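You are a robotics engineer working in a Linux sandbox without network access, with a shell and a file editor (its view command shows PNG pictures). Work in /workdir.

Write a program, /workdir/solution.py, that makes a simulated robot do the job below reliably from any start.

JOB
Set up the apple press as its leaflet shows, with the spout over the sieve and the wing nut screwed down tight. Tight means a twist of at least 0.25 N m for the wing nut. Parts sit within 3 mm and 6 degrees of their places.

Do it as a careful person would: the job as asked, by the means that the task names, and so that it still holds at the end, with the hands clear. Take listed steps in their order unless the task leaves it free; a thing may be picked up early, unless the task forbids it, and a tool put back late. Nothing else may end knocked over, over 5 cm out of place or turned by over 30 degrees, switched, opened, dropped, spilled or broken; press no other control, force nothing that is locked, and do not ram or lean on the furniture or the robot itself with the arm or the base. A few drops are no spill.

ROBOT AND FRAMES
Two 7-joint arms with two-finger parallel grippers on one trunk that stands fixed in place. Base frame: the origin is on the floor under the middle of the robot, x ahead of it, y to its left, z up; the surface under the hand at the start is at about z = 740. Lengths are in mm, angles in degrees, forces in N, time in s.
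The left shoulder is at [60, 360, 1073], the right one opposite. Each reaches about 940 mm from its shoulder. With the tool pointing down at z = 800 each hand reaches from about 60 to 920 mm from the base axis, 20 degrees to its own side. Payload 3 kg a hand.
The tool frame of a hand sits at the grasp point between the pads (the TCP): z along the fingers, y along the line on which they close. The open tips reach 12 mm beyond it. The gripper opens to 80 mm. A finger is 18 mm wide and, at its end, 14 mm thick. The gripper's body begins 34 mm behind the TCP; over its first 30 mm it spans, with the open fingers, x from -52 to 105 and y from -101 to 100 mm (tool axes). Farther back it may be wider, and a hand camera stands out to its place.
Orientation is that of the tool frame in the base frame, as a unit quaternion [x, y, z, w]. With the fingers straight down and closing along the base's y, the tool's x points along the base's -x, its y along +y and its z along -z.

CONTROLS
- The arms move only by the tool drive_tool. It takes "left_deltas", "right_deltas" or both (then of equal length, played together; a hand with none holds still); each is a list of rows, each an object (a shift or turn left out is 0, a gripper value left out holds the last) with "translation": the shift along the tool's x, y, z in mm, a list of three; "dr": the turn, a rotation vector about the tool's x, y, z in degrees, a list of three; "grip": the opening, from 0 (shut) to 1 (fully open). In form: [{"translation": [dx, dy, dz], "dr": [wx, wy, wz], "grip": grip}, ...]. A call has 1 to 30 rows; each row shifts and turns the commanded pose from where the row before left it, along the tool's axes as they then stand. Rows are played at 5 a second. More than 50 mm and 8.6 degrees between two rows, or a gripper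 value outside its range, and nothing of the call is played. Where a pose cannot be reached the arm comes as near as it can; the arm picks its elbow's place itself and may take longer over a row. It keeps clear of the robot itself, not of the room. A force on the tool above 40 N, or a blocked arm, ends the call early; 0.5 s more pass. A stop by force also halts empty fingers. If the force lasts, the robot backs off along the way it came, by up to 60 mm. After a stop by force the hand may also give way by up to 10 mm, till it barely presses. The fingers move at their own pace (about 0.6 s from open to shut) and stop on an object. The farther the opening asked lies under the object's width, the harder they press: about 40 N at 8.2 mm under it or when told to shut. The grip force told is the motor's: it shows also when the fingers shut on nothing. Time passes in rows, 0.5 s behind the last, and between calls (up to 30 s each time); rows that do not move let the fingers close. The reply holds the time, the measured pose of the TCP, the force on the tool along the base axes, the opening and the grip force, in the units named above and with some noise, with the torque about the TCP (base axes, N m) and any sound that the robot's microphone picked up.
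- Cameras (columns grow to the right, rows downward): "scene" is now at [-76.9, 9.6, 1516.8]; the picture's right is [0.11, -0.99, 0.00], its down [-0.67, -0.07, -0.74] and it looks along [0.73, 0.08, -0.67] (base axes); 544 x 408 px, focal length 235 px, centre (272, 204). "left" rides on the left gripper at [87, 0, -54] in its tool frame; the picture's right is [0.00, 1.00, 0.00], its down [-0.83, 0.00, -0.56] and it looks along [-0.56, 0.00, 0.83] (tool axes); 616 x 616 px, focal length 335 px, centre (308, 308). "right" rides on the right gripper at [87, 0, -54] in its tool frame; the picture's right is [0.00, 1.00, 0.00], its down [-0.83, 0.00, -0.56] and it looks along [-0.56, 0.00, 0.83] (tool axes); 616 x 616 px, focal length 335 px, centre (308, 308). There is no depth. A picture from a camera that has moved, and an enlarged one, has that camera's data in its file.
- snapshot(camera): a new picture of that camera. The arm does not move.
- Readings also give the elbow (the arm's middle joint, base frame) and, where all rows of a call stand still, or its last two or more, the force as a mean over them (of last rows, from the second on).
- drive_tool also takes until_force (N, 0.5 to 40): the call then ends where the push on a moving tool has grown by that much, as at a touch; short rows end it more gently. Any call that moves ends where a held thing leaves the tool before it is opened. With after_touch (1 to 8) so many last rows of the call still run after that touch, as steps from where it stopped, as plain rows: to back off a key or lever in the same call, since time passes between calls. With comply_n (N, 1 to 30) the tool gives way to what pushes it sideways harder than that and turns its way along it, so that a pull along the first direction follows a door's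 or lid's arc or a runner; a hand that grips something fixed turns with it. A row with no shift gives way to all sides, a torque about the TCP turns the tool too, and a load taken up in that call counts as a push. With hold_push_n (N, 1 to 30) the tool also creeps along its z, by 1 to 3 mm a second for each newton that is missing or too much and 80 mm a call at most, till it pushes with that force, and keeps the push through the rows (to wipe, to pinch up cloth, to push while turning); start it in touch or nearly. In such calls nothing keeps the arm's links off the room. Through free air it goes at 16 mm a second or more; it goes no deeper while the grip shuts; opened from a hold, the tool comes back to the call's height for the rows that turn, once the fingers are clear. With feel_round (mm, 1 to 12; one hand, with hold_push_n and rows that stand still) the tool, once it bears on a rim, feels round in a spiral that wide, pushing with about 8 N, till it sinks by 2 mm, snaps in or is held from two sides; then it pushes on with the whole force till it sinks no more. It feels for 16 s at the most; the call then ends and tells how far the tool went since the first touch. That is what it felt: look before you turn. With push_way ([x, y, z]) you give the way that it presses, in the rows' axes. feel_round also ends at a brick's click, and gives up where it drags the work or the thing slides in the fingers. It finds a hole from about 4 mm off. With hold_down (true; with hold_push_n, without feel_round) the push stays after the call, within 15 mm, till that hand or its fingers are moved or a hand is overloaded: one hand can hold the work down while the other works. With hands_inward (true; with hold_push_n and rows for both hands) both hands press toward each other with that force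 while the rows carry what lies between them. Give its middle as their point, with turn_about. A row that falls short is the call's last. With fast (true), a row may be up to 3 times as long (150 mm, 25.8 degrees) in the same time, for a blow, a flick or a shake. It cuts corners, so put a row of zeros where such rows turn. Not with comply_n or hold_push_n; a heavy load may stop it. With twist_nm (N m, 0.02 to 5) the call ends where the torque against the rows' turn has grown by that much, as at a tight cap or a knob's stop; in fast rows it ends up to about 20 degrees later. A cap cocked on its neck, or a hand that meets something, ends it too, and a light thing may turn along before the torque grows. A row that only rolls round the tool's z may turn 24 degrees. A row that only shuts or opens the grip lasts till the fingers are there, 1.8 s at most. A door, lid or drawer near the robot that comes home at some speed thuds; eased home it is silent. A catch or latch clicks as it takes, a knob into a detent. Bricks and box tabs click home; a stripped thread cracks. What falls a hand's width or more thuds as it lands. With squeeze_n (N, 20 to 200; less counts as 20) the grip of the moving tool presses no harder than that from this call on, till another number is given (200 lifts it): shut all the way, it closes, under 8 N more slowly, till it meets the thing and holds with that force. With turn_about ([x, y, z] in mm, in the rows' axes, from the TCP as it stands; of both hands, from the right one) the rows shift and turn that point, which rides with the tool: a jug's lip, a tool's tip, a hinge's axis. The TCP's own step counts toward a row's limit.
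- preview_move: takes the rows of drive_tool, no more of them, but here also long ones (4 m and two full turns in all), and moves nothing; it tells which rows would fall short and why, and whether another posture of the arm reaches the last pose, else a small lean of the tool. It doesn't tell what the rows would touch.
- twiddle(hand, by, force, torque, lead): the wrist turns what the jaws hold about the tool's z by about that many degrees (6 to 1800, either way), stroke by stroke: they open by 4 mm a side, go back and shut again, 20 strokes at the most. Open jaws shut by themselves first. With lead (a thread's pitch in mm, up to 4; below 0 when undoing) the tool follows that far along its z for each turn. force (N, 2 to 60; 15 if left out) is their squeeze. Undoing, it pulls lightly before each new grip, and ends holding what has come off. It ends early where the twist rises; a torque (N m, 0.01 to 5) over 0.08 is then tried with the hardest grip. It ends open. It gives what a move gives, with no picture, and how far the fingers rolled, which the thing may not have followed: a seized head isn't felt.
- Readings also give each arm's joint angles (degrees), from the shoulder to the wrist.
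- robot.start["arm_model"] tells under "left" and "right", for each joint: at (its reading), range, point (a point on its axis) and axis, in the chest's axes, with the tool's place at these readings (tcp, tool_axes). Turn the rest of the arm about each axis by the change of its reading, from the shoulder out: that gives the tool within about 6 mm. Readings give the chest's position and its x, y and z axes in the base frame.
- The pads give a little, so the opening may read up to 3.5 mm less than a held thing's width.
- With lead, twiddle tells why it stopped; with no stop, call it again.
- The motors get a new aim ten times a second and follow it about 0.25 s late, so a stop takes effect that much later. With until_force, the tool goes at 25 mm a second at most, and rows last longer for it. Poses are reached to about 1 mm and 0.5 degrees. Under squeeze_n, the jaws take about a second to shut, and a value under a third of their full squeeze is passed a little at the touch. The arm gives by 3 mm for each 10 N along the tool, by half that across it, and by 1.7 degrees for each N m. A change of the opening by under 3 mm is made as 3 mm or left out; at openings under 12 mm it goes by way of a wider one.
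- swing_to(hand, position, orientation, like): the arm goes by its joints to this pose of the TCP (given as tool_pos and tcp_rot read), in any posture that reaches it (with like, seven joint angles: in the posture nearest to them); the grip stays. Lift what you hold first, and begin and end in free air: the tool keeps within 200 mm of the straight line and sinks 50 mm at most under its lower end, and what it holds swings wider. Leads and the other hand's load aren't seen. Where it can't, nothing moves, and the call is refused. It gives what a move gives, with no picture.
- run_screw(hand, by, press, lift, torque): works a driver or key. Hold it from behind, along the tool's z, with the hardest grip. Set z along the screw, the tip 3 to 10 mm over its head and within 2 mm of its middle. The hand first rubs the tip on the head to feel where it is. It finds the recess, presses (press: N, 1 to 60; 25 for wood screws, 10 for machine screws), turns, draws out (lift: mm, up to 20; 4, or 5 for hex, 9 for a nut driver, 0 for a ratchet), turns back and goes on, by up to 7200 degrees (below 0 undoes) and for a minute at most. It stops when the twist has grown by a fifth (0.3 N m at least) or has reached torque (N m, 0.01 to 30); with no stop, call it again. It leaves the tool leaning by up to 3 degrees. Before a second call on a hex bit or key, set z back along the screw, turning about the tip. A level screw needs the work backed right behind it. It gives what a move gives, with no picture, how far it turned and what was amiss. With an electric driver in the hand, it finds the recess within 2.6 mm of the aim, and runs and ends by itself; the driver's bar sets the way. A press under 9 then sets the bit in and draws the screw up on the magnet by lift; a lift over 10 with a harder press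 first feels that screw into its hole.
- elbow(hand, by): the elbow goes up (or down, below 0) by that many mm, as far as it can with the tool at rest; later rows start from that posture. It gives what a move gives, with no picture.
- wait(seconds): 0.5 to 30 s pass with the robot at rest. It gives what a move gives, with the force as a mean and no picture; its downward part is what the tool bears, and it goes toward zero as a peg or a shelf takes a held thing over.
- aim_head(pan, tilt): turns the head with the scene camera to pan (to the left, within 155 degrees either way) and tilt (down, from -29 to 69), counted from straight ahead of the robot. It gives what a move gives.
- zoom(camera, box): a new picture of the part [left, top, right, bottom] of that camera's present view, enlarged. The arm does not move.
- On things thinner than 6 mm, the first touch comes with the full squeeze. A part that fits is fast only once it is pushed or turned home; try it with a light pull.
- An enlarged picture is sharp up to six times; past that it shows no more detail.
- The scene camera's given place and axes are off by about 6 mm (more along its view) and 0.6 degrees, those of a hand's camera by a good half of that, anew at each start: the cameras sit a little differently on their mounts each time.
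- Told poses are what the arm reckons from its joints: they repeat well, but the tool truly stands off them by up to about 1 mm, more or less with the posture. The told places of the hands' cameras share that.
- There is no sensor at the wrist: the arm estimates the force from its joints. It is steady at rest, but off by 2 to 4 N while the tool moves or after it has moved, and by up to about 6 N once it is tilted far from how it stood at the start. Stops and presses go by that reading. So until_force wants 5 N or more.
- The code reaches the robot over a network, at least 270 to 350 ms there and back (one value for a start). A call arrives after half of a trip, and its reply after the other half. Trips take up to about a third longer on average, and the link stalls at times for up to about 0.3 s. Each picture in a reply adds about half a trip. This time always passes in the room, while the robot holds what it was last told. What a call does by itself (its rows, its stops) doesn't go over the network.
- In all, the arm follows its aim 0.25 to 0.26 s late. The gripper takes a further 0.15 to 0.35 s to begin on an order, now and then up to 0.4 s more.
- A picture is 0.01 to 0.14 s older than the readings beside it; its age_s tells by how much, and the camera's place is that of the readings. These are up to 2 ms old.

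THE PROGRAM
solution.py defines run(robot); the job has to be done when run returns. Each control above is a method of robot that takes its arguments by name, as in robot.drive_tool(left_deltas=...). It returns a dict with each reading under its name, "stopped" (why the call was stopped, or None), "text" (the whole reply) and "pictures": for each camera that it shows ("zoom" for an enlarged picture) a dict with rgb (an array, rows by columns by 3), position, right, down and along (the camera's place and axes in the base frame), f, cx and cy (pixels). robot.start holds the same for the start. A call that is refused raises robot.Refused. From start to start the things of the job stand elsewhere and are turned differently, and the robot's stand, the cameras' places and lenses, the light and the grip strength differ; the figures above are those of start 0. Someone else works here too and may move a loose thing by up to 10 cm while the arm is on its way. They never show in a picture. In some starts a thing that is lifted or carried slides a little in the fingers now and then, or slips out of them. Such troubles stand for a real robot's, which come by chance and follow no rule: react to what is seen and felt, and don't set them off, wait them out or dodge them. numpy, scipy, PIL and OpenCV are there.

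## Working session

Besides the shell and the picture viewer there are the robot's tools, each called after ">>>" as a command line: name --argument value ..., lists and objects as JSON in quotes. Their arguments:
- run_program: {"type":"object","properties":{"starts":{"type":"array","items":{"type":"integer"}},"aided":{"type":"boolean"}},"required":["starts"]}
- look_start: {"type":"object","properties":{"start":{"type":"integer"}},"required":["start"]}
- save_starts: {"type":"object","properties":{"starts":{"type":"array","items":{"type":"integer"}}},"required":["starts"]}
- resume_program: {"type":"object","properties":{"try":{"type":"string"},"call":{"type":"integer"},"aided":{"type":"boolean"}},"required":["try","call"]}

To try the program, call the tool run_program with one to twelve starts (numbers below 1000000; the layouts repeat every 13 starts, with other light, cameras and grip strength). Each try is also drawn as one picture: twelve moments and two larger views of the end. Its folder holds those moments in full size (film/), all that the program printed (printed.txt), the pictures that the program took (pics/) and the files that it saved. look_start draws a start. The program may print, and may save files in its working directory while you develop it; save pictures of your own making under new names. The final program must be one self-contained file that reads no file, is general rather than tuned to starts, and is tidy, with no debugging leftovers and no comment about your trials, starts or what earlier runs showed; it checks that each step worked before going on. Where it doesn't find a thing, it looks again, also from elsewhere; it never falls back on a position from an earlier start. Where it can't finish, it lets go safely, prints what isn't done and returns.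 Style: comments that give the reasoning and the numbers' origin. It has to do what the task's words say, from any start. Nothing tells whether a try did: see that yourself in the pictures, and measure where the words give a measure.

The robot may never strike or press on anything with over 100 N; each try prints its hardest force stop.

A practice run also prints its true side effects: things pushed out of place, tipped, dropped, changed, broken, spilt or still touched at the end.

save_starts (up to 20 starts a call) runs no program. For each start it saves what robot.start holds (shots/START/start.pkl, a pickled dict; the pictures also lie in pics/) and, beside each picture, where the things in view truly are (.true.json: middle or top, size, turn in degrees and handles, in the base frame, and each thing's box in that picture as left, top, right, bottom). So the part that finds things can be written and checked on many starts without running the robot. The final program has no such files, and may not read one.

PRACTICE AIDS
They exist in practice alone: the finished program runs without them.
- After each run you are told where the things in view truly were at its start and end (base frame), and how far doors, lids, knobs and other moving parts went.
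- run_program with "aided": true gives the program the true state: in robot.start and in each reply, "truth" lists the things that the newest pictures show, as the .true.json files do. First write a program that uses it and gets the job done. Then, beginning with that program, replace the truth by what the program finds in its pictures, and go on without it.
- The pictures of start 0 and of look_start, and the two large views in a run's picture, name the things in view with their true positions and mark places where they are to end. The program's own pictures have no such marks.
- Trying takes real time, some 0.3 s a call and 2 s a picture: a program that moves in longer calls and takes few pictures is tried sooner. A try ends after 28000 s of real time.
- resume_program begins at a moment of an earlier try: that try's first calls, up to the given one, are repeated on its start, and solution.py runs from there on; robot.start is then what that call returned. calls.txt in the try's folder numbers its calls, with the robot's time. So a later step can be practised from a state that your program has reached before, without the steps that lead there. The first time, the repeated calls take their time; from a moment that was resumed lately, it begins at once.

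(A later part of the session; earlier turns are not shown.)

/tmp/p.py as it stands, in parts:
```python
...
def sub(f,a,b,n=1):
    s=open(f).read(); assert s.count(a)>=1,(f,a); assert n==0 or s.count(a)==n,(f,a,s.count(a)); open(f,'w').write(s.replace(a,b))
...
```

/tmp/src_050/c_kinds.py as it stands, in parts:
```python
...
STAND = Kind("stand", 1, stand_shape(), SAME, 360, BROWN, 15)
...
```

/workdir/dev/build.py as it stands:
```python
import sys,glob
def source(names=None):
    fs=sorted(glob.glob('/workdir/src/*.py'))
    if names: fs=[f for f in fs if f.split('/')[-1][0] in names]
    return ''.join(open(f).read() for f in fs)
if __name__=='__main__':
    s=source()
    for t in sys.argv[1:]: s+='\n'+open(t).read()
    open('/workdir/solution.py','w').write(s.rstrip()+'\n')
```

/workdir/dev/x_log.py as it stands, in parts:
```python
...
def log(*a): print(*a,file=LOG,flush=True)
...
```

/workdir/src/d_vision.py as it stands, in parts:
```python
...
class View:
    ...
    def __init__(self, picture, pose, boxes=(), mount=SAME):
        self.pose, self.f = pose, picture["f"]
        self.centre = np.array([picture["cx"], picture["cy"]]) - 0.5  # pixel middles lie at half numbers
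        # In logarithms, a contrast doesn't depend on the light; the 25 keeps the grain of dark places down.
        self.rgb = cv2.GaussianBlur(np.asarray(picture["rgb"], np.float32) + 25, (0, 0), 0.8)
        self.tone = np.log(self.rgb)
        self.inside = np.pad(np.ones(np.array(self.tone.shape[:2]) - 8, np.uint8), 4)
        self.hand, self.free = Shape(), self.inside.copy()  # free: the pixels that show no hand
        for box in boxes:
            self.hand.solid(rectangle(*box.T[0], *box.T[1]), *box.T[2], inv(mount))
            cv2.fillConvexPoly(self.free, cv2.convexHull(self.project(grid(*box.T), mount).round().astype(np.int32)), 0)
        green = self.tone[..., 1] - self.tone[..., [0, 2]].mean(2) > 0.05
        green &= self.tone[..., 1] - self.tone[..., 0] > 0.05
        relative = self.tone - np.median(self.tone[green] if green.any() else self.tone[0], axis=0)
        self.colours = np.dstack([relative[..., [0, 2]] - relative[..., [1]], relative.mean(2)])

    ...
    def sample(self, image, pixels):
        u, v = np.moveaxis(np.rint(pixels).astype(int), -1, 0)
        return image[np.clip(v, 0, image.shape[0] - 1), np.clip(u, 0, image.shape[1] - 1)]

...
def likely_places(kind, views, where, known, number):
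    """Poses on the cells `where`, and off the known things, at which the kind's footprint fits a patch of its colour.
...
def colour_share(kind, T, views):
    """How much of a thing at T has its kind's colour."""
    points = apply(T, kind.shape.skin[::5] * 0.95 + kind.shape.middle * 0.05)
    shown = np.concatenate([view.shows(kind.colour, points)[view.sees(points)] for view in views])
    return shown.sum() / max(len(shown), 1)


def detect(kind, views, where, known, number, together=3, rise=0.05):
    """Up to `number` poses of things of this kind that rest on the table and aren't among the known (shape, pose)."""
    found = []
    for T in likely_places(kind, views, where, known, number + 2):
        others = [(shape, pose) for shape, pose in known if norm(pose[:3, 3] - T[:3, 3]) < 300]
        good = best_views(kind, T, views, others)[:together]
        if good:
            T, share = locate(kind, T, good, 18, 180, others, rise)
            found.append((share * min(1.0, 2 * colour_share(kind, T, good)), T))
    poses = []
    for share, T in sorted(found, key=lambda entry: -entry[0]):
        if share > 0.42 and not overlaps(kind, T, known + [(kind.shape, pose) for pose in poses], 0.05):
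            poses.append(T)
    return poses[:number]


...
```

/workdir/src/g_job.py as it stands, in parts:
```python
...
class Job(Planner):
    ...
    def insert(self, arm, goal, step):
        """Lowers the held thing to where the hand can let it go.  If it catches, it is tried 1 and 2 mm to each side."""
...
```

```bash
cd /workdir/dev && cat > t_ref2.py <<'E'
from common import *
import os
seen={}
for run in sorted(glob.glob('/workdir/runs/0*')):
    s=run.split('start')[-1]
    if os.path.exists(run+'/pics/000_left.png') and len(glob.glob(run+'/pics/*.png'))>20: seen[s]=run
rows=[]
for s,run in seen.items():
    for cam in ('left','right'):
        fs=sorted((f for f in glob.glob(run+f'/pics/*_{cam}.png')),key=lambda f:int(os.path.basename(f).split('_')[0]))
        per=[]
        for f in fs[1:5]:
            t=np.log(cv2.GaussianBlur(np.array(Image.open(f).convert('RGB'),np.float32)+25,(0,0),.8))
            c=t[...,[0,2]]-t[...,[1]]
            H,xe,ye=np.histogram2d(c[:400,:,0].ravel(),c[:400,:,1].ravel(),bins=[np.arange(-.5,.2,.01),np.arange(-.5,.2,.01)])
            H=ndimage.gaussian_filter(H,1.5); X,Y=np.meshgrid(xe[:-1]+.005,ye[:-1]+.005,indexing='ij')
            H[(X+Y)>-.12]=0
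            i,j=np.unravel_index(H.argmax(),H.shape)
            strip=np.median(c[595:610,150:466].reshape(-1,2),0)
            per.append([X[i,j],Y[i,j],*strip,np.exp(np.median(t[595:610,150:466,1]))-25])
        if per: rows.append((s,cam,np.array(per)))
A=np.array([np.median(r[2],0) for r in rows]); print(len(A))
pc=[0,1,10,50,90,99,100]
for k,n in enumerate(['table r','table b','strip r','strip b','strip G']): print(n,np.percentile(A[:,k],pc))
B=np.vstack([r[2] for r in rows])
print('diff r',np.percentile(B[:,0]-B[:,2],pc)); print('diff b',np.percentile(B[:,1]-B[:,3],pc))
print('sum',np.percentile(A[:,0]+A[:,1],pc))
print(np.corrcoef(A[:,:4].T))
for r in sorted(rows,key=lambda r:-np.median(r[2][:,0]))[:6]: print(r[0],r[1],np.median(r[2],0))
E
OMP_NUM_THREADS=1 python3 t_ref2.py; grep -n "def hand_view" -A22 ../src/e_arm.py; grep -n "View(" ../src/*.py
```

```text
304
table r [-0.27 -0.26 -0.2  -0.16 -0.11 -0.08  0.01]
table b [-0.23 -0.22 -0.18 -0.13 -0.07 -0.04 -0.03]
strip r [-0.09 -0.07 -0.04 -0.    0.03  0.07  0.15]
strip b [-0.14 -0.14 -0.07 -0.01  0.03  0.05  0.07]
strip G [ 67.27  72.5  102.82 195.42 241.61 253.98 254.59]
diff r [-0.23 -0.21 -0.19 -0.16 -0.12  0.01  0.04]
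diff b [-0.21 -0.18 -0.15 -0.12 -0.06  0.    0.02]
sum [-0.4  -0.35 -0.33 -0.29 -0.25 -0.22 -0.19]
[[ 1.   -0.69  0.85 -0.37]
 [-0.69  1.   -0.61  0.69]
 [ 0.85 -0.61  1.   -0.56]
 [-0.37  0.69 -0.56  1.  ]]
152 right [  0.01  -0.23   0.15  -0.08 177.45]
1014 right [ -0.06  -0.22   0.07  -0.07 213.23]
150 left [ -0.07  -0.18   0.04  -0.03 227.43]
32 right [-0.07 -0.2   0.09 -0.12 91.69]
62 left [ -0.08  -0.18   0.04  -0.03 214.91]
138 right [ -0.08  -0.19   0.06  -0.04 214.75]
22:def hand_view(picture, tool, mount, opening):
23-    """The view of a hand camera.  Its own fingers and the body's lower end hide a part of it."""
24-    return View(picture, tool @ mount, hand_boxes(opening)[[0, 6, 7, 8, 9, 10, 11]] + [[-1.2], [1.2]], mount)
25-
26-
27-class Chain:
28-    """An arm's joints, for many postures at once."""
29-
30-    def __init__(self, model, chest):
31-        self.told = np.array(model["at"], float)
32-        self.low, self.high = np.array(model["range"], float).T
33-        self.points = apply(chest, model["point"])
34-        self.axes = unit(np.array(model["axis"]) @ chest[:3, :3].T)
35-        self.tool = chest @ pose_of(model["tool_axes"], model["tcp"])
36-
37-    def forward(self, q):
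38-        """Each joint's point and axis, and the tool's pose."""
39-        angles = np.radians(q - self.told)[:, :, None, None]
40-        T, points, axes = np.tile(SAME, (len(q), 1, 1)), [], []
41-        for k, (point, axis) in enumerate(zip(self.points, self.axes)):
42-            points.append(T[:, :3, :3] @ point + T[:, :3, 3])
43-            axes.append(T[:, :3, :3] @ axis)
44-            K = np.array([[0, -axis[2], axis[1]], [axis[2], 0, -axis[0]], [-axis[1], axis[0], 0]])
../src/e_arm.py:24:    return View(picture, tool @ mount, hand_boxes(opening)[[0, 6, 7, 8, 9, 10, 11]] + [[-1.2], [1.2]], mount)
```

```bash
cd /workdir/dev && cat > t_ref3.py <<'E'
from common import *
import os,random
seen={}
for run in sorted(glob.glob('/workdir/runs/0*')):
    s=run.split('start')[-1]
    if os.path.exists(run+'/pics/000_left.png') and len(glob.glob(run+'/pics/*.png'))>20: seen[s]=run
random.seed(1); rows=[]
for s,run in seen.items():
    for cam in ('left','right'):
        fs=sorted((f for f in glob.glob(run+f'/pics/*_{cam}.png')),key=lambda f:int(os.path.basename(f).split('_')[0]))
        fs=fs[1:3]+random.sample(fs,min(len(fs),40 if s in('152','1014') else 7))
        per=[]
        for f in fs:
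            t=np.log(cv2.GaussianBlur(np.array(Image.open(f).convert('RGB'),np.float32)+25,(0,0),.8))[::2,::2]
            red,blue=(t[...,k]-t[...,1] for k in (0,2))
            old=(red+blue<-.1)&(red<-.05)
            g=(red+blue<-.1)&(blue>-.4)
            if g.any(): g&=red<np.percentile(red[g],10)+.11
            def ref(m):
                v=np.median(t[m] if m.any() else t[0],axis=0); return np.r_[v[0]-v[1],v[2]-v[1],v.mean(),m.mean()]
            per.append((f,ref(old),ref(g)))
        base=np.mean([p[2] for p in per[:2]],0)
        rows+= [(f,o,n,base) for f,o,n in per]
O,N,B=(np.array([r[k] for r in rows]) for k in (1,2,3)); pc=[0,.2,1,10,50,90,99,99.8,100]
print(len(rows))
for nm,X in (('old',O),('new',N)):
    for k in (0,1): print(nm,'rb'[k],np.percentile(X[:,k]-B[:,k],pc))
print('l new-old',np.percentile((N-O)[:,2],pc)); print('share',np.percentile(N[:,3],pc))
for i in np.argsort(-np.abs(N-B)[:,:2].max(1))[:10]: print(rows[i][0][14:],*rows[i][1:])
E
time OMP_NUM_THREADS=1 python3 t_ref3.py
```

```text
2822
old r [-0.03 -0.02 -0.02 -0.01  0.    0.02  0.08  0.25  0.81]
old b [-0.16 -0.01 -0.01 -0.    0.    0.02  0.04  0.11  0.13]
new r [-0.03 -0.02 -0.02 -0.01  0.    0.02  0.05  0.09  0.1 ]
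new b [-0.01 -0.01 -0.01 -0.    0.    0.02  0.04  0.07  0.08]
l new-old [-0.39 -0.11 -0.05 -0.    0.    0.01  0.02  0.43  0.51]
share [0.02 0.08 0.13 0.31 0.44 0.64 0.81 0.84 0.88]
050_start60/pics/489_left.png [-0.14 -0.01  4.71  0.14] [-0.14 -0.01  4.71  0.13] [-0.24 -0.07  4.94  0.42]
058_start86/pics/361_left.png [-0.06 -0.05  4.61  0.07] [-0.06 -0.05  4.6   0.08] [-0.15 -0.1   4.93  0.42]
072_start1020/pics/494_left.png [-0.1  -0.03  4.5   0.13] [-0.1  -0.03  4.5   0.13] [-0.19 -0.09  4.89  0.47]
068_start112/pics/496_left.png [-0.06 -0.09  4.5   0.09] [-0.06 -0.09  4.49  0.12] [-0.15 -0.16  4.87  0.42]
058_start84/pics/486_left.png [-0.13 -0.04  4.65  0.18] [-0.14 -0.04  4.63  0.15] [-0.23 -0.11  4.89  0.46]
046_start58/pics/359_left.png [-0.07 -0.16  4.63  0.05] [-0.04 -0.13  4.52  0.15] [-0.13 -0.21  4.88  0.46]
065_start125/pics/393_left.png [-0.08 -0.09  4.57  0.14] [-0.07 -0.09  4.56  0.16] [-0.16 -0.16  4.93  0.42]
065_start127/pics/464_left.png [-0.09 -0.19  4.63  0.02] [-0.03 -0.1   4.5   0.11] [-0.12 -0.17  4.89  0.46]
060_start99/pics/492_left.png [-0.09 -0.09  4.59  0.17] [-0.09 -0.09  4.59  0.17] [-0.18 -0.16  4.88  0.41]
070_start136/pics/599_left.png [-0.09 -0.08  4.59  0.18] [-0.09 -0.08  4.59  0.18] [-0.18 -0.16  4.86  0.45]
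real	0m59.082s
user	0m50.412s
sys	0m2.779s
```

```bash
cd /workdir/src && python3 - <<'E'
import sys; sys.path.insert(0,'/workdir/dev')
from p import *
s=open('d_vision.py').read()
if 'red + blue' not in s:
    sub('d_vision.py','''        green = self.tone[..., 1] - self.tone[..., [0, 2]].mean(2) > 0.05
        green &= self.tone[..., 1] - self.tone[..., 0] > 0.05
''','''        # Colours are measured against the table's green.  A camera's cast trades red for blue, so their sum finds it.
        # Yellow things are far less blue; pale wood is at least 0.17 redder than the table.
        red, blue = (self.tone[..., k] - self.tone[..., 1] for k in (0, 2))
        green = (red + blue < -0.1) & (blue > -0.4)
        if green.any():
            green &= red < np.percentile(red[green], 10) + 0.11
''')
E
sed -n 14,27p d_vision.py; sed -n 1,260p g_job.py
```

```text
        self.hand, self.free = Shape(), self.inside.copy()  # free: the pixels that show no hand
        for box in boxes:
            self.hand.solid(rectangle(*box.T[0], *box.T[1]), *box.T[2], inv(mount))
            cv2.fillConvexPoly(self.free, cv2.convexHull(self.project(grid(*box.T), mount).round().astype(np.int32)), 0)
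        # Colours are measured against the table's green.  A camera's cast trades red for blue, so their sum finds it.
        # Yellow things are far less blue; pale wood is at least 0.17 redder than the table.
        red, blue = (self.tone[..., k] - self.tone[..., 1] for k in (0, 2))
        green = (red + blue < -0.1) & (blue > -0.4)
        if green.any():
            green &= red < np.percentile(red[green], 10) + 0.11
        relative = self.tone - np.median(self.tone[green] if green.any() else self.tone[0], axis=0)
        self.colours = np.dstack([relative[..., [0, 2]] - relative[..., [1]], relative.mean(2)])

    @property
# ======================================================================================
# The job, in three layers: moving and looking, planning, and handling.
# ======================================================================================
def aim(target, bearing, elevation, distance, flipped=False):
    """The tool's pose at which its camera looks at the target along this bearing, and down by this elevation.
    With the fingers straight down, the camera looks down by 55.8 degrees."""
    if flipped:
        T = turn((bearing + 180) * EZ) @ turn((180 - elevation - 55.8) * EY) @ DOWN
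    else:
        T = turn(bearing * EZ) @ turn((elevation - 55.8) * EY) @ DOWN
    camera = T @ CAMERA
    return shift(*(np.array(target) - camera[:3, 2] * distance - camera[:3, 3])) @ T


def table_views(arm):
    """Two looks at the arm's half of the table from the robot's side, and two from straight above its far part."""
    s = arm.sign
    return [aim((700, s * 420, TABLE_Z), 0, 75, 450), aim((700, s * 120, TABLE_Z), -s * 15, 75, 450),
            aim((800, s * 100, TABLE_Z), s * 20, 90, 450, True), aim((830, s * 400, TABLE_Z), s * 20, 90, 450, True)]


Shot = namedtuple("Shot", "picture tool opening")
Move = namedtuple("Move", "cost arm thing grasp source goal")  # source, goal: the part's pose before and after
NUT_SEAT = 247.2  # the plate's top above the table
TOUCH = 7.0  # N; the force reading wanders by up to 4
SEEN = 0.45  # a thing is there if this share of its edges is found
DOUBTFUL = 12.0  # a move that costs more may well fail, or leave the thing no easier to take
HANDY_REACH, HANDY_AIR = 600.0, 70.0  # a hand works best so far from its shoulder, and with so much air around a thing
BAG_TILT = 50.0  # a bag that is held by its ends can be brought so near to upright before the gripper's body is down


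def by_its_ends(thing, grasp):
    return thing.kind is BAG and abs(grasp.pose[2, 1]) > 0.9


def passing(step, place):
    """Where a part comes down over its place: one with a notch keeps 5 mm further off the spindle's tip."""
    return place @ shift(y=5) if step.kind in (BAG, BOARD) else place


class Scene:
    """What is known of the table, and the moves that keep it known."""

    def __init__(self, robot):
        self.link = Link(robot)
        self.arms = [Arm(self.link, side) for side in ("left", "right")]
        self.things, self.built = [], []  # built: the parts in their places, in the order of the steps
        self.stand = self.top = None
        self.clutter = np.zeros((1, 3))

    def press(self):
        """The parts of the finished press."""
        return [Thing(step.kind, self.stand.pose @ step.place) for step in STEPS]

    def room(self, without=None, finished=False):
        """What is in the way; if asked, with the finished press."""
        things = self.things + (self.press() if finished else [])
        return Room(np.vstack([self.clutter] + [t.points for t in things if t is not without and t.pose is not None]), self.top)

    def known(self):
        return [(t.kind.shape, t.pose) for t in self.things if t.pose is not None]

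    def near(self, pose, without=None):
        """The things that may hide something at this pose."""
        return [(t.kind.shape, t.pose) for t in self.things
                if t is not without and t.pose is not None and norm(t.pose[:2, 3] - pose[:2, 3]) < 250]

    def loose(self):
        return [t for t in self.things if t is not self.stand and t not in self.built]

    def travel(self, arm, goal, opening=None):
        for other in self.arms:
            if other is not arm and norm(difference(other.home, other.pose)) > 10:
                self.follow_route(other, other.home)
        self.follow_route(arm, goal, opening)

    def route(self, arm, goal, opening=None):
        load = apply(arm.grip, arm.held.kind.shape.skin[::4]) if arm.held else None
        return find_route(arm, arm.pose, arm.reading("joint angles")[6], goal, max(opening or 0, arm.opening),
                          self.room(arm.held), load)

    def may_meet_spindle(self, T):
        """Whether a hand at T, which spans 120 to each side, could meet the stand if that had been moved by 100."""
        return bool(self.stand and norm((T - self.stand.pose)[:2, 3]) < 220
                    and over_table(T, hand_boxes(FULL_OPENING)).min() < TIP_Z + 10)

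    def follow_route(self, arm, goal, opening=None):
        """Goes briskly, but gently with a load, and by touch where an empty hand comes down beside the press."""
        way = self.route(arm, goal, opening)
        if way is None:
            raise Trouble(f"the {arm.side} hand has no free way")
        for wary, leg in itertools.groupby(way, lambda T: not arm.held and self.may_meet_spindle(T)):
            options = {"until_force": 3 * TOUCH} if wary else {}
            stopped = arm.drive(list(leg), 25 if arm.held else 45, opening=opening, rest=1, **options)
            if stopped:
                raise Trouble(f"the {arm.side} hand was stopped on its way: {stopped}")
        if norm(difference(goal, arm.pose)) > 12:
            raise Trouble(f"the {arm.side} hand fell short")
        if goal is arm.home and not arm.held and arm.drift > 15:
            arm.regain_posture()
        elif goal[2, 3] > TABLE_Z + TIP_Z:
            arm.raise_elbow()

    def shoot(self, arm, points=None):
        """A picture by the hand's camera, enlarged to these points if there are any."""
        if points is None:
            picture = self.link.call("snapshot", camera=arm.side)["pictures"][arm.side]
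        else:
            lens = self.link.robot.start["pictures"][arm.side]
            local = apply(inv(arm.pose @ arm.mount), points)
            pixels = local[:, :2] / local[:, 2:] * lens["f"] + (lens["cx"], lens["cy"])
            size = len(lens["rgb"])
            side = int(np.clip(np.ptp(pixels, axis=0).max() + 40, size / 4, size))
            left, top = np.clip((pixels.min(0) + pixels.max(0) - side) / 2, 0, size - side).astype(int).tolist()
            picture = self.link.call("zoom", camera=arm.side, box=[left, top, left + side, top + side])["pictures"]["zoom"]
        camera = pose_of([picture["right"], picture["down"], picture["along"]], picture["position"])
        return Shot(picture, camera @ inv(CAMERA), arm.opening)

    @staticmethod
    def view_of(arm, shot):
        return hand_view(shot.picture, shift(*arm.offset) @ shot.tool, arm.mount, shot.opening)

    def look(self, arm):
        return self.view_of(arm, self.shoot(arm))

    def visit(self, arm, poses, points=None):
        """Yields a shot from each of these poses that the hand can get to."""
        for pose in poses:
            try:
                self.travel(arm, pose)
            except Trouble:
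                continue
            if points is not None:
                self.link.call("wait", seconds=0.5)  # an enlarged picture would show the arm still settling
            yield self.shoot(arm, points)

    def overview(self):
        return [self.view_of(arm, shot) for arm in self.arms for shot in self.visit(arm, table_views(arm))]

    def still_there(self, thing, views):
        others = [(shape, pose) for shape, pose in self.known() if pose is not thing.pose]
        good = best_views(thing.kind, thing.pose, views, others)[:3]
        return fit(thing.kind.shape, thing.pose, good, (2, 2, 1, 0.5, 0.5, 2), others)[1] > SEEN

    def survey(self):
        """Finds the stand, calibrates both hand cameras on it, and finds the parts and what else is in the way."""
        for arm in self.arms:
            arm.drive([raised(arm.pose, arm.home[2, 3] - arm.pose[2, 3]), arm.home])
        # A good calibration finds four fifths of the edges.  With fewer, the stand may have been moved meanwhile.
        for aside, enough in ((0, 0.75), (-25, 0.7), (-50, 0.6), (-75, 0.5)):
            shots = [(arm, shot) for arm in self.arms
                     for shot in self.visit(arm, shift(aside, aside * arm.sign) @ table_views(arm))]
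            views = [self.view_of(*shot) for shot in shots]
            found = detect(STAND, views, table_map(views), [], 1, together=1, rise=5)
            if found:
                self.stand = Thing(STAND, flat_pose(*found[0][:2, 3], TABLE_Z, yaw_of(found[0])))
                self.things = [self.stand] + [Thing(kind) for kind in PARTS for _ in range(kind.count)]
                if all(self.calibrate(arm, [shot for taker, shot in shots if taker is arm], enough) for arm in self.arms[::-1]):
                    break
        else:
            raise Trouble("the stand was not found, or not seen well enough to calibrate the cameras on it")
        views = [self.view_of(*shot) for shot in shots]
        self.top = table_map(views)
        for kind in PARTS:
            poses = detect(kind, views, self.within_reach(), self.known(), kind.count)
            for thing, pose in zip([t for t in self.things if t.kind is kind], poses):
                thing.pose = pose
        self.clutter = clutter(views, self.top, self.known())

    def calibrate(self, arm, wide_shots, enough):
        """Looks at the stand from four sides.  A camera that is off its told place would see it move.
        Returns whether enough of the stand's edges were found."""
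        middle = apply(self.stand.pose, (-30, 0, 60))
        poses = [aim(middle, arm.sign * bearing, elevation, distance)
                 for bearing, elevation, distance in ((40, 70, 360), (-20, 56, 380), (-90, 60, 380), (-140, 80, 360))]
        shots, offsets = list(wide_shots), []
        for shot in self.visit(arm, poses, self.stand.points):
            shots.append(shot)
            offsets.append(arm.pose[:3, 3] - shot.tool[:3, 3])
        arm.offset = np.mean(offsets or [arm.offset], 0)
        mount, arm.stand, share = calibrate([(self.view_of(arm, shot), shift(*arm.offset) @ shot.tool)
                                             for shot in shots], self.stand.pose)
        if share > enough:
            arm.mount, self.stand.pose = mount, arm.stand
        return share > enough

    def within_reach(self):
        """The cells of the table on which a part may lie: the arms reach 940."""
        far = np.min([norm(grid(*AREA) - arm.shoulder[:2]) for arm in self.arms], 0)
        return self.top & (far < 960).reshape(self.top.shape)

    def look_around(self, spot, points=None):
        """The nearer arm, and up to four of its views of a spot from different sides, enlarged to the points if any."""
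        target = np.r_[spot[:2], TABLE_Z + (120 if norm(spot[:2] - self.stand.pose[:2, 3]) < 120 else 30)]
        arm = min(self.arms, key=lambda a: norm(a.shoulder - target))
        bearing = heading(target - arm.shoulder)
        sides = [(-65, 62), (0, 62), (65, 62), (0, 90), (35, 50), (-35, 50), (0, 45)]
        poses = [aim(target, bearing + aside, elevation, 370, elevation == 90) for aside, elevation in sides]
        return arm, [self.view_of(arm, shot) for shot in itertools.islice(self.visit(arm, poses, points), 4)]

    def find_at(self, kind, spot, views, last_seen):
        """Looks for a part in views of a spot: as it was last seen, resting nearby, in its place, then lying anyhow.
        Returns its pose, or None."""
        known, nearby = self.known(), self.top & (norm(grid(*AREA) - spot[:2]) < 200).reshape(self.top.shape)
        guesses = ([] if last_seen is None else [last_seen]) + detect(kind, views, nearby, known, 1)
        guesses += [t.pose for t in self.press()[len(self.built):][:1] if t.kind is kind and norm((t.middle - spot)[:2]) < 150]
        found = [(None, 0.0)] + [settle(kind, T, views, known) for T in guesses]
        # Up to half of a model's edges meet some edge by chance, so the search widens unless clearly more are found.
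        for tilts, enough in (((0, 22.5), 0.7), (np.arange(45, 181, 22.5), 0.6)):
            if max(merit for _, merit in found) < enough:
                found.append(find_fallen(kind, views, spot, known, tilts))
        pose, merit = max(found, key=lambda entry: entry[1])
        return pose if merit > SEEN else None

    def confirm(self, thing, pose):
        """Checks a find in enlarged views, which also tell a thing from its like turned over: by the edges found, less
        those missed.  Returns the arm that saw it, or None."""
        kind, known, guess = thing.kind, self.known(), Thing(thing.kind, pose)
        arm, views = self.look_around(guess.middle, guess.middle + 1.4 * (guess.points - guess.middle))
        found = [settle(kind, T, views, known) for T in spun(kind, pose, [0 * EX, 180 * pose[:3, 0], 180 * pose[:3, 1]]) if views]
        found = [(edge_count(kind.shape, T, views) * (merit - SEEN), T) for T, merit in found if merit > SEEN]
        thing.pose = max(found, key=lambda entry: entry[0], default=(0, None))[1]
        return arm if found else None

    def search(self, thing):
        """Looks for a part where it was last seen, then wherever its colour shows.  Returns the arm that saw it."""
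        spots, tried = [] if thing.pose is None else [thing.middle], []
        last_seen, thing.pose = thing.pose, None  # it is no longer in the way there
        for wide in (False, True):
            if wide:
                likely = likely_places(thing.kind, self.overview(), self.within_reach(), self.known(), 3)
                spots = [apply(T, thing.kind.shape.middle) for T in likely] + [self.stand.middle]
            for spot in spots:
                if all(norm((spot - other)[:2]) > 60 for other in tried):
                    tried.append(spot)
                    views = self.look_around(spot)[1]
                    pose = self.find_at(thing.kind, spot, views, None if wide else last_seen) if len(views) > 1 else None
                    arm = pose is not None and self.confirm(thing, pose)
                    if arm:
                        return arm
        raise Trouble(f"a {thing.kind.name} was not found")


class Planner(Scene):
    """Chooses hands, grasps and moves.  A cost of 1 is about that of a strained posture or a narrow gap."""

    def __init__(self, robot):
        super().__init__(robot)
        self.mishaps = Counter()  # by arm and grasp

    @contextmanager
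    def supposing(self, things):
        """Lets plans be made as if only these things were there."""
        real, self.things = self.things, things
        try:
            yield
        finally:
            self.things = real

    def over_stand(self, thing):
```

```bash
cd /workdir/dev && time OMP_NUM_THREADS=1 python3 t_col.py 2>&1 | tail -25
```

```text
100
stand 348 share pct [0.32 0.33 0.34 0.36 0.37] | r [0.41 0.42 0.47 0.5  0.5 ] b [-0.18 -0.17 -0.13 -0.07 -0.06] l [-0.04  0.04  0.16] ((0.33, -0.32, -0.7), (0.62, 0.0, 0.6))
pan 361 share pct [0.51 0.6  0.72 0.81 0.87] | r [0.65 0.72 0.98 1.14 1.16] b [0.05 0.05 0.12 0.16 0.16] l [-0.53 -0.31 -0.01] ((0.58, -0.02, -0.8), (1.5, 0.3, 0.6))
cage 278 share pct [0.5  0.59 0.64 0.71 0.77] | r [0.24 0.25 0.29 0.33 0.34] b [-0.18 -0.17 -0.11 -0.05 -0.05] l [-0.48 -0.2   0.17] ((0.17, -0.35, -0.8), (0.46, 0.0, 0.8))
bag 537 share pct [0.22 0.55 0.63 0.82 0.9 ] | r [0.07 0.12 0.19 0.24 0.25] b [-0.08 -0.08 -0.    0.1   0.13] l [0.14 0.68 0.92] ((0.09, -0.18, 0.1), (0.29, 0.2, 1.2))
board 780 share pct [0.38 0.61 0.72 0.85 0.9 ] | r [0.38 0.4  0.45 0.48 0.49] b [-0.18 -0.17 -0.13 -0.08 -0.05] l [-0.63 -0.16  0.06] ((0.33, -0.32, -0.7), (0.62, 0.0, 0.6))
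block 1501 share pct [0.   0.17 0.43 0.6  0.71] | r [0.12 0.16 0.26 0.31 0.32] b [-0.25 -0.22 -0.09  0.01  0.18] l [-0.58  0.44  0.69] ((0.17, -0.3, -0.1), (0.39, 0.04, 0.9))
plate 313 share pct [0.79 0.81 0.84 0.86 0.89] | r [0.09 0.1  0.14 0.17 0.17] b [0.14 0.14 0.17 0.2  0.2 ] l [-0.64 -0.49 -0.33] ((0.08, 0.1, -1.2), (0.22, 0.27, -0.05))
nut 231 share pct [0.6  0.65 0.69 0.76 0.82] | r [0.72 0.73 0.97 1.08 1.09] b [0.06 0.06 0.1  0.14 0.15] l [-0.22 -0.07  0.11] ((0.58, -0.02, -0.8), (1.5, 0.3, 0.6))
sieve 285 share pct [0.38 0.42 0.49 0.61 0.7 ] | r [0.12 0.14 0.22 0.28 0.29] b [-0.67 -0.64 -0.49 -0.12  0.01] l [-0.32  0.3   0.57] ((0.08, -1.2, -0.3), (0.4, -0.2, 0.9))
beaker 270 share pct [0.38 0.47 0.69 0.84 0.92] | r [-0.06 -0.06 -0.01  0.05  0.06] b [0.05 0.05 0.08 0.13 0.14] l [0.13 0.3  0.46] ((-0.06, 0.035, 0.08), (0.14, 0.2, 0.8))
060_start98 023_right.png stand 0.32014388489208634 [ 0.46 -0.12 -0.03]
062_start111 023_right.png stand 0.32142857142857145 [ 0.44 -0.12  0.06]
070_start147 020_right.png stand 0.3241852487135506 [ 0.43 -0.09  0.02]
058_start82 020_right.png stand 0.3270547945205479 [ 0.42 -0.07  0.06]
062_start108 020_right.png stand 0.3287671232876712 [ 0.44 -0.08  0.04]
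058_start90 022_right.png stand 0.328881469115192 [ 0.44 -0.13  0.05]
050_start69 020_right.png stand 0.3293515358361775 [ 0.43 -0.06  0.01]
074_start151 020_right.png stand 0.3295081967213115 [ 0.43 -0.09  0.02]
074_start150 023_right.png stand 0.33093525179856115 [ 0.47 -0.11  0.06]
058_start93 023_right.png stand 0.3333333333333333 [ 0.47 -0.12  0.05]
046_start59 023_right.png stand 0.334525939177102 [ 0.45 -0.13  0.03]
068_start112 023_right.png stand 0.33506044905008636 [ 0.45 -0.13  0.07]
real	0m31.041s
user	0m29.678s
sys	0m0.964s
```

```bash
cd /workdir/src && python3 - <<'E'
import sys; sys.path.insert(0,'/workdir/dev')
from p import *
sub('d_vision.py','''    found = []
    for T in likely_places(kind, views, where, known, number + 2):
''','''    found, usual = [], 0.33 if kind is STAND else 0.5  # the share that has its colour; much of the stand is metal
    for T in likely_places(kind, views, where, known, number + 2):
''')
sub('d_vision.py','share * min(1.0, 2 * colour_share(kind, T, good))','share * min(1.0, colour_share(kind, T, good) / usual)')
E
sed -n 260,640p g_job.py
```

```text
    def over_stand(self, thing):
        """Whether a loose part lies where the press is built."""
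        local = apply(inv(self.stand.pose), thing.points)
        return ((local[:, 2] > 17) & ((norm(local[:, :2]) < 85) | (norm(local[:, :2] - (RING_X, 0)) < 45))).any()

    def lift_for(self, thing):
        """How far a part has to go straight up: over the spindle's tip, if it lies on the press."""
        if norm((thing.middle - self.stand.pose[:3, 3])[:2]) > 70:
            return LOOK_HEIGHT
        return max(LOOK_HEIGHT, TABLE_Z + TIP_Z + 25 - thing.points[:, 2].min())

    def rate(self, arm, thing, grasps, poses, lift, room):
        """Moves that have the hand on a thing at the best of these poses, one for each grasp."""
        return [Move(cost + 0.4 * self.mishaps[arm, id(grasp)] ** 2, arm, thing, grasp, T, T)
                for grasp, cost, T in zip(grasps, *rate_grasps(arm, grasps, poses, lift, room))]

    def departures(self, arm, thing, table=GRASPS):
        return self.rate(arm, thing, table[thing.kind.name], turns_of(thing.kind, thing.pose), self.lift_for(thing), self.room())

    def arrivals(self, arm, thing, step, grasps):
        pose = raised(arm.stand @ step.place, step.drop)
        return self.rate(arm, thing, grasps, turns_of(thing.kind, pose), step.over - step.drop, self.room(thing))

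    @staticmethod
    def joined(starts, ends):
        """The moves from each start to the end with the same grasp."""
        return [a._replace(cost=a.cost + b.cost + a.grasp.cost, goal=b.goal) for a, b in zip(starts, ends)]

    @staticmethod
    def cheapest(moves):
        return min((m for m in moves if m and np.isfinite(m.cost)), key=lambda m: m.cost, default=None)

    @staticmethod
    def best_few(moves, number=5):
        return sorted((m for m in moves if np.isfinite(m.cost)), key=lambda m: m.cost + m.grasp.cost)[:number]

    def free_spots(self, thing, arms, elsewhere):
        """Places on the table with room for a thing, the handiest for these arms first."""
        radius = norm((thing.kind.shape.skin - thing.kind.shape.middle)[:, :2]).max()
        cells, room = grid(*AREA), self.room(None if elsewhere else thing, finished=True)
        air, inside = cKDTree(room.points[:, :2]).query(cells)[0] - radius, room.inside_edge(cells) - radius
        cost = sum(np.abs(norm(cells - arm.shoulder[:2]) - HANDY_REACH) for arm in arms)
        cost += 3 * np.maximum(0, HANDY_AIR - air) + 3 * np.maximum(0, 90 - inside)  # and well away from the table's edge
        cost[(air < 14) | (inside < 15)] = np.inf
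        spots = []
        while len(spots) < 4 and np.isfinite(cost.min()):
            spots.append(cells[cost.argmin()])
            cost[norm(cells - spots[-1]) < 90] = np.inf
        return spots

    @staticmethod
    def landings(kind, attitude, spots):
        """The poses in which a thing, held in this attitude and turned about the vertical, touches the table at the spots."""
        down = shift(*-apply(attitude, kind.shape.middle)[:2], -apply(attitude, kind.shape.skin)[:, 2].min()) @ attitude
        return [flat_pose(*spot, TABLE_Z, yaw) @ down for spot in spots for yaw in range(0, 360, 30)]

    def plan_detour(self, starts, ends):
        """The cheapest move to a spot on the table from which the part can be brought to one of the ends."""
        moves = []
        for first, second in itertools.product(self.arms, self.arms):
            before, after = (self.best_few([m for m in some if m.arm is arm]) for some, arm in ((starts, first), (ends, second)))
            if not before or not after:
                continue
            thing = before[0].thing
            before, room = [m for m in before if m.thing is thing], self.room(thing)
            least = sum(m[0].cost + m[0].grasp.cost for m in (before, after))
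            for pose in self.landings(thing.kind, thing.kind.rest, self.free_spots(thing, (first, second), False)):
                if moves and self.cheapest(moves).cost < least + 1.0:
                    break
                there = self.cheapest(self.joined(
                    before, self.rate(first, thing, [m.grasp for m in before], [pose], LOOK_HEIGHT, room)))
                on = there and self.cheapest(self.joined(
                    self.rate(second, thing, [m.grasp for m in after], turns_of(thing.kind, pose), LOOK_HEIGHT, room), after))
                if on:
                    moves.append(there._replace(cost=there.cost + on.cost))
        return self.cheapest(moves)

    def plan_landing(self, start):
        """The move on from this start to a free spot.  What the hand can't turn upright it sets down tilted,
        so that it tips the rest of the way, or at least comes to lie better for the next try."""
        arm, thing, kind = start.arm, start.thing, start.thing.kind
        spots, room, now = self.free_spots(thing, [arm], True), self.room(thing), slant(kind, start.source)
        if by_its_ends(thing, start.grasp):
            # It is set on the edge of its bottom, and the hand needs room to go on from there: see stand_up.
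            poses = [T for T in self.landings(BAG, turn(-np.sign(start.grasp.pose[1, 2]) * BAG_TILT * EX), spots)
                     if room.air_on_way(shift(*-90 * T[:2, 2]) @ T @ start.grasp.pose, start.grasp, LOOK_HEIGHT)]
            return poses and self.cheapest(self.joined([start], self.rate(arm, thing, [start.grasp], poses, LOOK_HEIGHT, room)))
        attitudes = [kind.rest, start.source]
        if now > FALLEN:
            closing = unit((start.source @ start.grasp.pose)[:3, 1] * (1, 1, 0))
            attitudes += [turn(angle * closing) @ start.source for angle in span(130, 10)]
            attitudes += [turn((x, y, 0)) @ kind.rest for tilt in range(10, 51, 8) for x, y in arc(tilt)]
        for fall in (0, 30)[:1 + (kind is PLATE)] if spots else ():  # let go from higher up, the hand can lean further
            options = []
            for attitude in attitudes:
                tool = raised(self.landings(kind, attitude, spots[:1])[0], fall) @ start.grasp.pose
                if over_table(tool, hand_boxes(opening_for(start.grasp))).min() > 1:
                    final = toppled(kind, attitude)
                    if slant(kind, final) < max(now - FALLEN, FALLEN):
                        options.append((slant(kind, final) / 5 + tilt_of(final @ inv(attitude)) / 10 + fall / 10, attitude))
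            for cost, attitude in sorted(options, key=lambda option: option[0])[:10]:
                poses = raised(self.landings(kind, attitude, spots), fall)
                move = self.cheapest(self.joined([start], self.rate(arm, thing, [start.grasp], poses, LOOK_HEIGHT, room)))
                if move:
                    return move._replace(cost=move.cost + cost)
        return None

    def pushing_starts(self, arm, thing, way):
        """The best holds from which to push a thing this way.  It may veer off or tip, so these cost more than a drag."""
        points, centre = thing.points, thing.points.mean(0)
        behind = centre + way * (((points - centre) @ way).min() - 20)
        behind[2] = max(TABLE_Z + 3, points[:, 2].max() - 34)  # the gripper's body, 46 behind the tips, passes over it
        pushes = [press._replace(beside=True) for press in presses_at([behind], thing.pose)]
        return [m._replace(cost=m.cost + 6)
                for m in self.best_few(self.rate(arm, thing, pushes, [thing.pose], LOOK_HEIGHT, self.room()))]

    def dragging_starts(self, arm, thing):
        """The best holds from which to drag a thing by its top.  What is tall or has fallen over may tip, roll or jam under
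        the fingers.  It is dragged so as a last resort, over the near end of its foot, as when its far side is out of reach."""
        if thing.kind in (BLOCK, BOARD, NUT) and not thing.fallen:
            return self.best_few(self.departures(arm, thing, PRESSES))
        points, z = thing.points, thing.points[:, 2]
        foot, top = points[z < z.min() + 1.5], points[z > z.max() - 1.5]
        far = norm((foot - arm.shoulder)[:, :2])
        presses = presses_at([top[norm((top - foot[far < far.min() + 22].mean(0))[:, :2]).argmin()]], thing.pose)
        return [m._replace(cost=m.cost + DOUBTFUL)
                for m in self.best_few(self.rate(arm, thing, presses, [thing.pose], LOOK_HEIGHT, self.room()))]

    @staticmethod
    def free_lengths(points, way, room):
        """How far a thing can slide this way, drawing away from its neighbours and staying on the table."""
        lengths, brink = [], min(30, room.inside_edge(points).min())
        for length in (50, 100, 150):
            gone = np.linspace(0, length, 11)
            air = np.array([room.tree.query(points + way * by)[0].min() for by in gone])
            if (air > np.minimum(8, air[0] - 1.5 + 0.15 * gone)).all() and room.inside_edge(points + way * length).min() >= brink:
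                lengths.append(length)
        return lengths

    def plan_drag(self, thing):
        """The cheapest straight drag or push after which a hand can take the thing, or else has it plainly handier."""
        moves, room, finished = [], self.room(thing), self.room(thing, finished=True)
        points, grasps = thing.points[::3], (ALL_GRASPS if thing.fallen else GRASPS)[thing.kind.name]
        if points[:, 2].min() > TABLE_Z + 4:
            return None

        def bother(moved):
            off_reach = min(abs(norm((moved.mean(0) - arm.shoulder)[:2]) - HANDY_REACH) for arm in self.arms)
            return off_reach + 3 * max(0, HANDY_AIR - finished.tree.query(moved)[0].min())

        drags = [m for arm in self.arms for m in self.dragging_starts(arm, thing)]
        for way in np.c_[arc(1.0, count=20), np.zeros(20)]:
            lengths = self.free_lengths(points, way, room)
            starts = drags + [m for arm in self.arms if lengths for m in self.pushing_starts(arm, thing, way)]
            for length in lengths:
                poses = [shift(*way * length * part) for part in (0.33, 0.67, 1)]
                move = next((m for m in self.best_few(starts, 20) if all(
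                    self.cheapest(self.rate(m.arm, thing, [m.grasp], [T @ m.source], LOOK_HEIGHT, room)) for T in poses)), None)
                if move:
                    goal, gain = poses[-1] @ move.source, bother(points) - bother(points + way * length)
                    after = min(m.cost + m.grasp.cost for arm in self.arms
                                for m in self.rate(arm, thing, grasps, turns_of(thing.kind, goal), LOOK_HEIGHT, finished))
                    after = min(after, 30 - gain / 50 if gain > 25 else np.inf)
                    moves.append(move._replace(cost=move.cost + after + length / 100, goal=goal))
        return self.cheapest(moves)

    def plan_tipping(self, thing):
        """A board that lies aslant on its batten offers no hold.  A short drag on its top edge tips it the other way."""
        points = thing.points
        top = points[points[:, 2] > points[:, 2].max() - 2].mean(0)
        presses = [Grasp(inv(thing.pose) @ flat_pose(*top + 15 * EZ, yaw) @ DOWN, 0, 0, 0) for yaw in range(0, 360, 30)]
        room = self.room()
        move = self.cheapest(m for arm in self.arms for m in self.rate(arm, thing, presses, [thing.pose], LOOK_HEIGHT, room))
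        pull = 22 * unit((top - points.mean(0)) * (1, 1, 0))  # past its balance, which is 13 away
        return move and move._replace(goal=shift(*pull) @ move.source)

    def handiest_starts(self, thing):
        table = GRASPS if lean_of(thing.kind, thing.pose) < 10 else ALL_GRASPS
        return [m for arm in self.arms for m in self.best_few(self.departures(arm, thing, table), 16)]

    def plan_turning(self, start):
        """The move on from this start that leaves a fallen thing lying as it does, but so that it can be righted."""
        arm, thing, room = start.arm, start.thing, self.room(start.thing)
        ends = [self.rate(arm, thing, [start.grasp], [pose], LOOK_HEIGHT, room)[0]
                for pose in self.landings(thing.kind, start.source, self.free_spots(thing, [arm], False)[:1])]
        for move in self.best_few(self.joined([start] * len(ends), ends), 12):
            moved = Thing(thing.kind, move.goal)
            with self.supposing([moved if t is thing else t for t in self.things]):
                if any(map(self.plan_landing, self.handiest_starts(moved))):
                    return move
        return None

    def plan_aside(self, thing):
        """The cheapest move of a thing to somewhere handier, by any means."""
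        starts = self.handiest_starts(thing)
        move = self.cheapest(map(self.plan_landing, starts))
        if not move and starts and thing.fallen:
            move = self.plan_turning(self.cheapest(starts))
        if not move and thing.kind is BOARD and 110 < tilt_of(thing.pose) < 165:
            move = self.plan_tipping(thing)
        return move or self.plan_drag(thing)

    def plan_freeing(self, thing):
        """Like plan_aside; but rather than a doubtful move of the thing, one of a neighbour that is in the way to it."""
        move = self.plan_aside(thing)
        cost = move.cost if move else np.inf
        for other in sorted(self.loose(), key=lambda t: norm(t.middle - thing.middle))[1:5] if cost > DOUBTFUL else ():
            with self.supposing([t for t in self.things if t is not other]):
                freed = self.plan_aside(thing)
            clearing = freed and freed.cost < cost - 5 and self.plan_aside(other)
            if clearing:
                return clearing
        return move

    def plan_fetch(self):
        """An early move of a part that the hands could hardly get at past the press when its turn has come."""
        for thing in self.loose():
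            last = max(k for k, step in enumerate(STEPS) if step.kind is thing.kind)
            with self.supposing([self.stand, thing] + self.press()[:last]):
                later = min(m.cost + m.grasp.cost for arm in self.arms for m in self.departures(arm, thing))
                drag = np.isinf(later) and self.plan_drag(thing)
            if np.isinf(later) and not (drag and drag.cost < DOUBTFUL):
                move = self.plan_freeing(thing)
            else:
                move = self.plan_aside(thing) if later > 4 else None
                move = move if move and move.cost < min(later - 1, DOUBTFUL) else None
            if move:
                return move
        return None

    def plan_truing(self, thing, cage, way):
        """The move that shifts the cage, or a bag in it, this way.  The cage's wall does the pushing; but it would turn
        a bag that has to go along its flat side, which is therefore dragged by its top."""
        along, across = np.abs(way @ thing.pose[:3, :2])
        if thing.kind is BAG and along > max(across, 1.8):
            move = self.cheapest(m for arm in self.arms for m in self.departures(arm, thing, PRESSES))
            return move and move._replace(goal=shift(*way + 2 * unit(way)) @ move.source)  # the bag leans, the arm gives
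        square = [T for T in turns_of(CAGE, cage.pose) if abs(T[:3, 0] @ unit(way)) > 0.75]  # or the cage would swivel
        return self.cheapest(self.best_few(
            m for arm in self.arms for m in self.rate(arm, cage, RIM_HOLDS, square, self.lift_for(cage), self.room()))[:1])

    def plan_step(self, step):
        """The next move toward this step, and whether it ends in the step's place."""
        things = [t for t in self.loose() if t.kind is step.kind]
        strays = sorted(filter(self.over_stand, self.loose()), key=lambda t: -t.points[:, 2].max())
        if len(strays) > 1 or strays and strays[0] not in things:
            return self.plan_freeing(strays[0]), False
        fetch = not strays and step.kind is PAN and self.plan_fetch()
        if fetch:
            return fetch, False
        things, starts, ends, direct = strays or things, [], [], []
        # A nut that has landed on its hub is already the way up that the spindle wants.
        table = ALL_GRASPS if step.kind is NUT and tilt_of(things[0].pose) < FALLEN else GRASPS
        ready = [t for t in things if table is ALL_GRASPS or not t.fallen]
        for arm in self.arms:
            arrivals = self.arrivals(arm, things[0], step, table[step.kind.name])
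            ends += arrivals
            for thing in ready:
                departures = self.departures(arm, thing, table)
                starts += departures
                direct += self.joined(departures, arrivals)
        move = self.cheapest(direct)
        detour = self.plan_detour(starts, ends) if not move or move.cost > 4 else None
        if move and not (detour and detour.cost + 1 < move.cost):
            return move, True
        return detour or self.cheapest(map(self.plan_freeing, things)), False

    def plan(self, step):
        """Like plan_step, but with free ways to the part and on to its goal."""
        for _ in range(12):
            move, final = self.plan_step(step)
            if not move:
                break
            arm, thing, grasp = move.arm, move.thing, move.grasp
            start, opening = move.source @ grasp.pose, opening_for(grasp)
            end = (raised(passing(step, move.goal), step.over - step.drop) if final else raised(move.goal, HOVER)) @ grasp.pose
            load, q7 = apply(inv(grasp.pose), thing.kind.shape.skin[::4]), arm.chain.postures(start[None])[0][0, 6]
            if (self.route(arm, backed(start, grasp.back, self.lift_for(thing)), opening)
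                    and (not grasp.width or find_route(arm, raised(start, 30), q7, end, opening, self.room(thing), load))):
                return move, final
            self.mishaps[arm, id(grasp)] += 8
        if self.built and self.built[-1].kind is CAGE and any(map(self.over_stand, self.loose())):
            self.built.pop()  # what has sunk into the cage can be reached once the cage is off
        for arm in self.arms:
            arm.margin = 0.0  # the next plan may be tighter
        raise Trouble(f"no hand can get at a {step.kind.name}")


class Job(Planner):
    def __init__(self, robot):
        super().__init__(robot)
        self.move, self.tight, self.flaws = None, False, []
        self.checks = 0  # how often the pan or bag that was placed last may still be looked at and trued up

    def approach(self, move):
        """Looks at the thing from above its grasp, and goes on to 4 mm short of the grasp, which it returns."""
        arm, thing, grasp = move.arm, move.thing, move.grasp
        height = self.lift_for(thing)
        self.travel(arm, backed(move.source @ grasp.pose, grasp.back, height), opening_for(grasp))
        pose, share = locate(thing.kind, move.source, [self.look(arm)], 6, 6, self.near(move.source, thing))
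        if share < SEEN:
            raise Trouble(f"a {thing.kind.name} was not where it had been")
        thing.pose, tool = pose, pose @ grasp.pose
        last = [backed(tool, grasp.back), backed(tool, 4)] if grasp.back else [raised(tool, 4)]
        if arm.drive([backed(tool, grasp.back, height - 20), *last], until_force=TOUCH):
            raise Trouble(f"the fingers met something on their way to a {thing.kind.name}")
        return tool

    def close_on(self, move, look=True):
        arm, thing, grasp = move.arm, move.thing, move.grasp
        tool = self.approach(move)
        if arm.drive([tool], until_force=TOUCH) and norm((tool - arm.pose)[:3, 3]) > 5.5:
            raise Trouble(f"the fingers met something on their way to a {thing.kind.name}")
        arm.drive([], opening=0, rest=1)
        arm.held, arm.grasp, arm.grip = thing, grasp, inv(arm.pose) @ thing.pose
        if not arm.holding or arm.opening > grasp.width + 4 or look and self.measure_grip(arm, True) < SEEN:
            self.let_go(arm, thing.pose, self.lift_for(thing))
            raise Trouble(f"the fingers did not close on a {thing.kind.name} as they should")

    def lift(self, arm, height):
        """Lifts the held thing with a light pull.  One that is stuck is let go where it was."""
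        thing, start = arm.held, arm.pose
        if arm.drive([raised(start, height)], until_force=2 * TOUCH):
            arm.drive([start], until_force=TOUCH)
            self.let_go(arm, arm.pose @ arm.grip, self.lift_for(thing))
            raise Trouble(f"a {thing.kind.name} is stuck")

    def take(self, move):
        self.close_on(move)
        self.lift(move.arm, self.lift_for(move.thing) if self.over_stand(move.thing) else 30)

    def measure_grip(self, arm, closed_now=False):
        """Finds how the thing sits in the fingers, and returns the share of its edges found.  One picture says little
        about its distance, so the pose that was measured on the table counts until the picture plainly differs."""
        if not arm.holding:
            return 0.0
        shape, shot = arm.held.kind.shape, self.shoot(arm)
        views, tool = [self.view_of(arm, shot)], shift(*arm.offset) @ shot.tool
        others, last = self.near(tool, arm.held), tool @ arm.grip
        # Closing centres a thing and squares it to the pads; after that it can only slide and turn between them,
        # and sag and swivel if it is held by a thin wall.
        sag = 1.0 if arm.grasp.width < 10 else 0.1
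        spread = (0.12, 0.7, 0.12, 0.5, 0.2, 0.7) if closed_now else (0.12, 0.1, 0.12, sag, 0.3, sag)
        pose, share = fit(shape, last, views, spread, others, tool)
        if share < 0.8:
            angles = grid(span(21, 3), span(4.5 * sag, 1.5), span(9 * sag, 4.5))
            axes = np.array([tool[:3, 1], unit(np.cross(tool[:3, 1], EZ)), EZ])
            poses = [nudged(tool, np.r_[0, 0, 0, rotvec]) @ arm.grip for rotvec in angles @ axes]
            slides = grid(span(12, 1.5), [0], span(12, 1.5))
            slid = scan(shape, poses, slides @ tool[:3, :3].T, views, 1.0, others,
                        0.002 * norm(angles)[:, None] + 0.004 * norm(slides))
            slid, better = fit(shape, slid, views, (1, 0.3, 1, max(2 * sag, 0.3), 2, max(2 * sag, 0.3)), others, tool)
            better *= min(1.0, edge_count(shape, slid, views, others) / max(edge_count(shape, pose, views, others), 1) + 0.2)
            if better > share + 0.15:
                pose, share = slid, better
        if arm.held.kind is BAG and share < 0.87:  # its round side lets it twist every way
            twisted, better = max((settle(BAG, T, views, others) for T in (last, pose)), key=lambda entry: entry[1])
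            if better > max(share + 0.09, 0.8):
                pose, share = twisted, better
        if share > SEEN:
            arm.grip, arm.held.pose = inv(tool) @ pose, pose
        return share

    def check_grip(self, arm, goal, step):
        """Makes sure that the held thing still sits so that the hand can put it at the goal."""
        thing, name = arm.held, step.kind.name
        if self.measure_grip(arm) < (0.7 if step.drop else SEEN):  # what sinks out of reach can't be taken again
            raise Trouble(f"a {name} is not plainly seen in the fingers")
        if step.drop and arm.opening < arm.grasp.width - 2 and sum(self.mishaps.values()) < 2:  # worth a new grasp or two
            raise Trouble(f"a {name} is wedged askew between the fingers, and would spring aside")
        held_as, end = arm.grasp._replace(pose=inv(arm.grip)), raised(goal, step.drop)
        if norm(difference(held_as.pose, arm.grasp.pose)) > 5 and not self.cheapest(
                self.rate(arm, thing, [held_as], [end], step.over - step.drop, self.room(thing))):
            raise Trouble(f"a {name} has slid too far in the fingers")

    def check_stand(self, arm):
        """Makes sure that the stand is still under the hand, if any of it shows past the parts."""
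        views, others = [self.look(arm)], self.near(arm.stand, self.stand)
        if (edge_count(STAND.shape, arm.stand, views, others) > 10
                and fit(STAND.shape, arm.stand, views, (2, 2, 1, 0.5, 0.5, 2), others)[1] < 0.35):
            self.find_stand(views)
```

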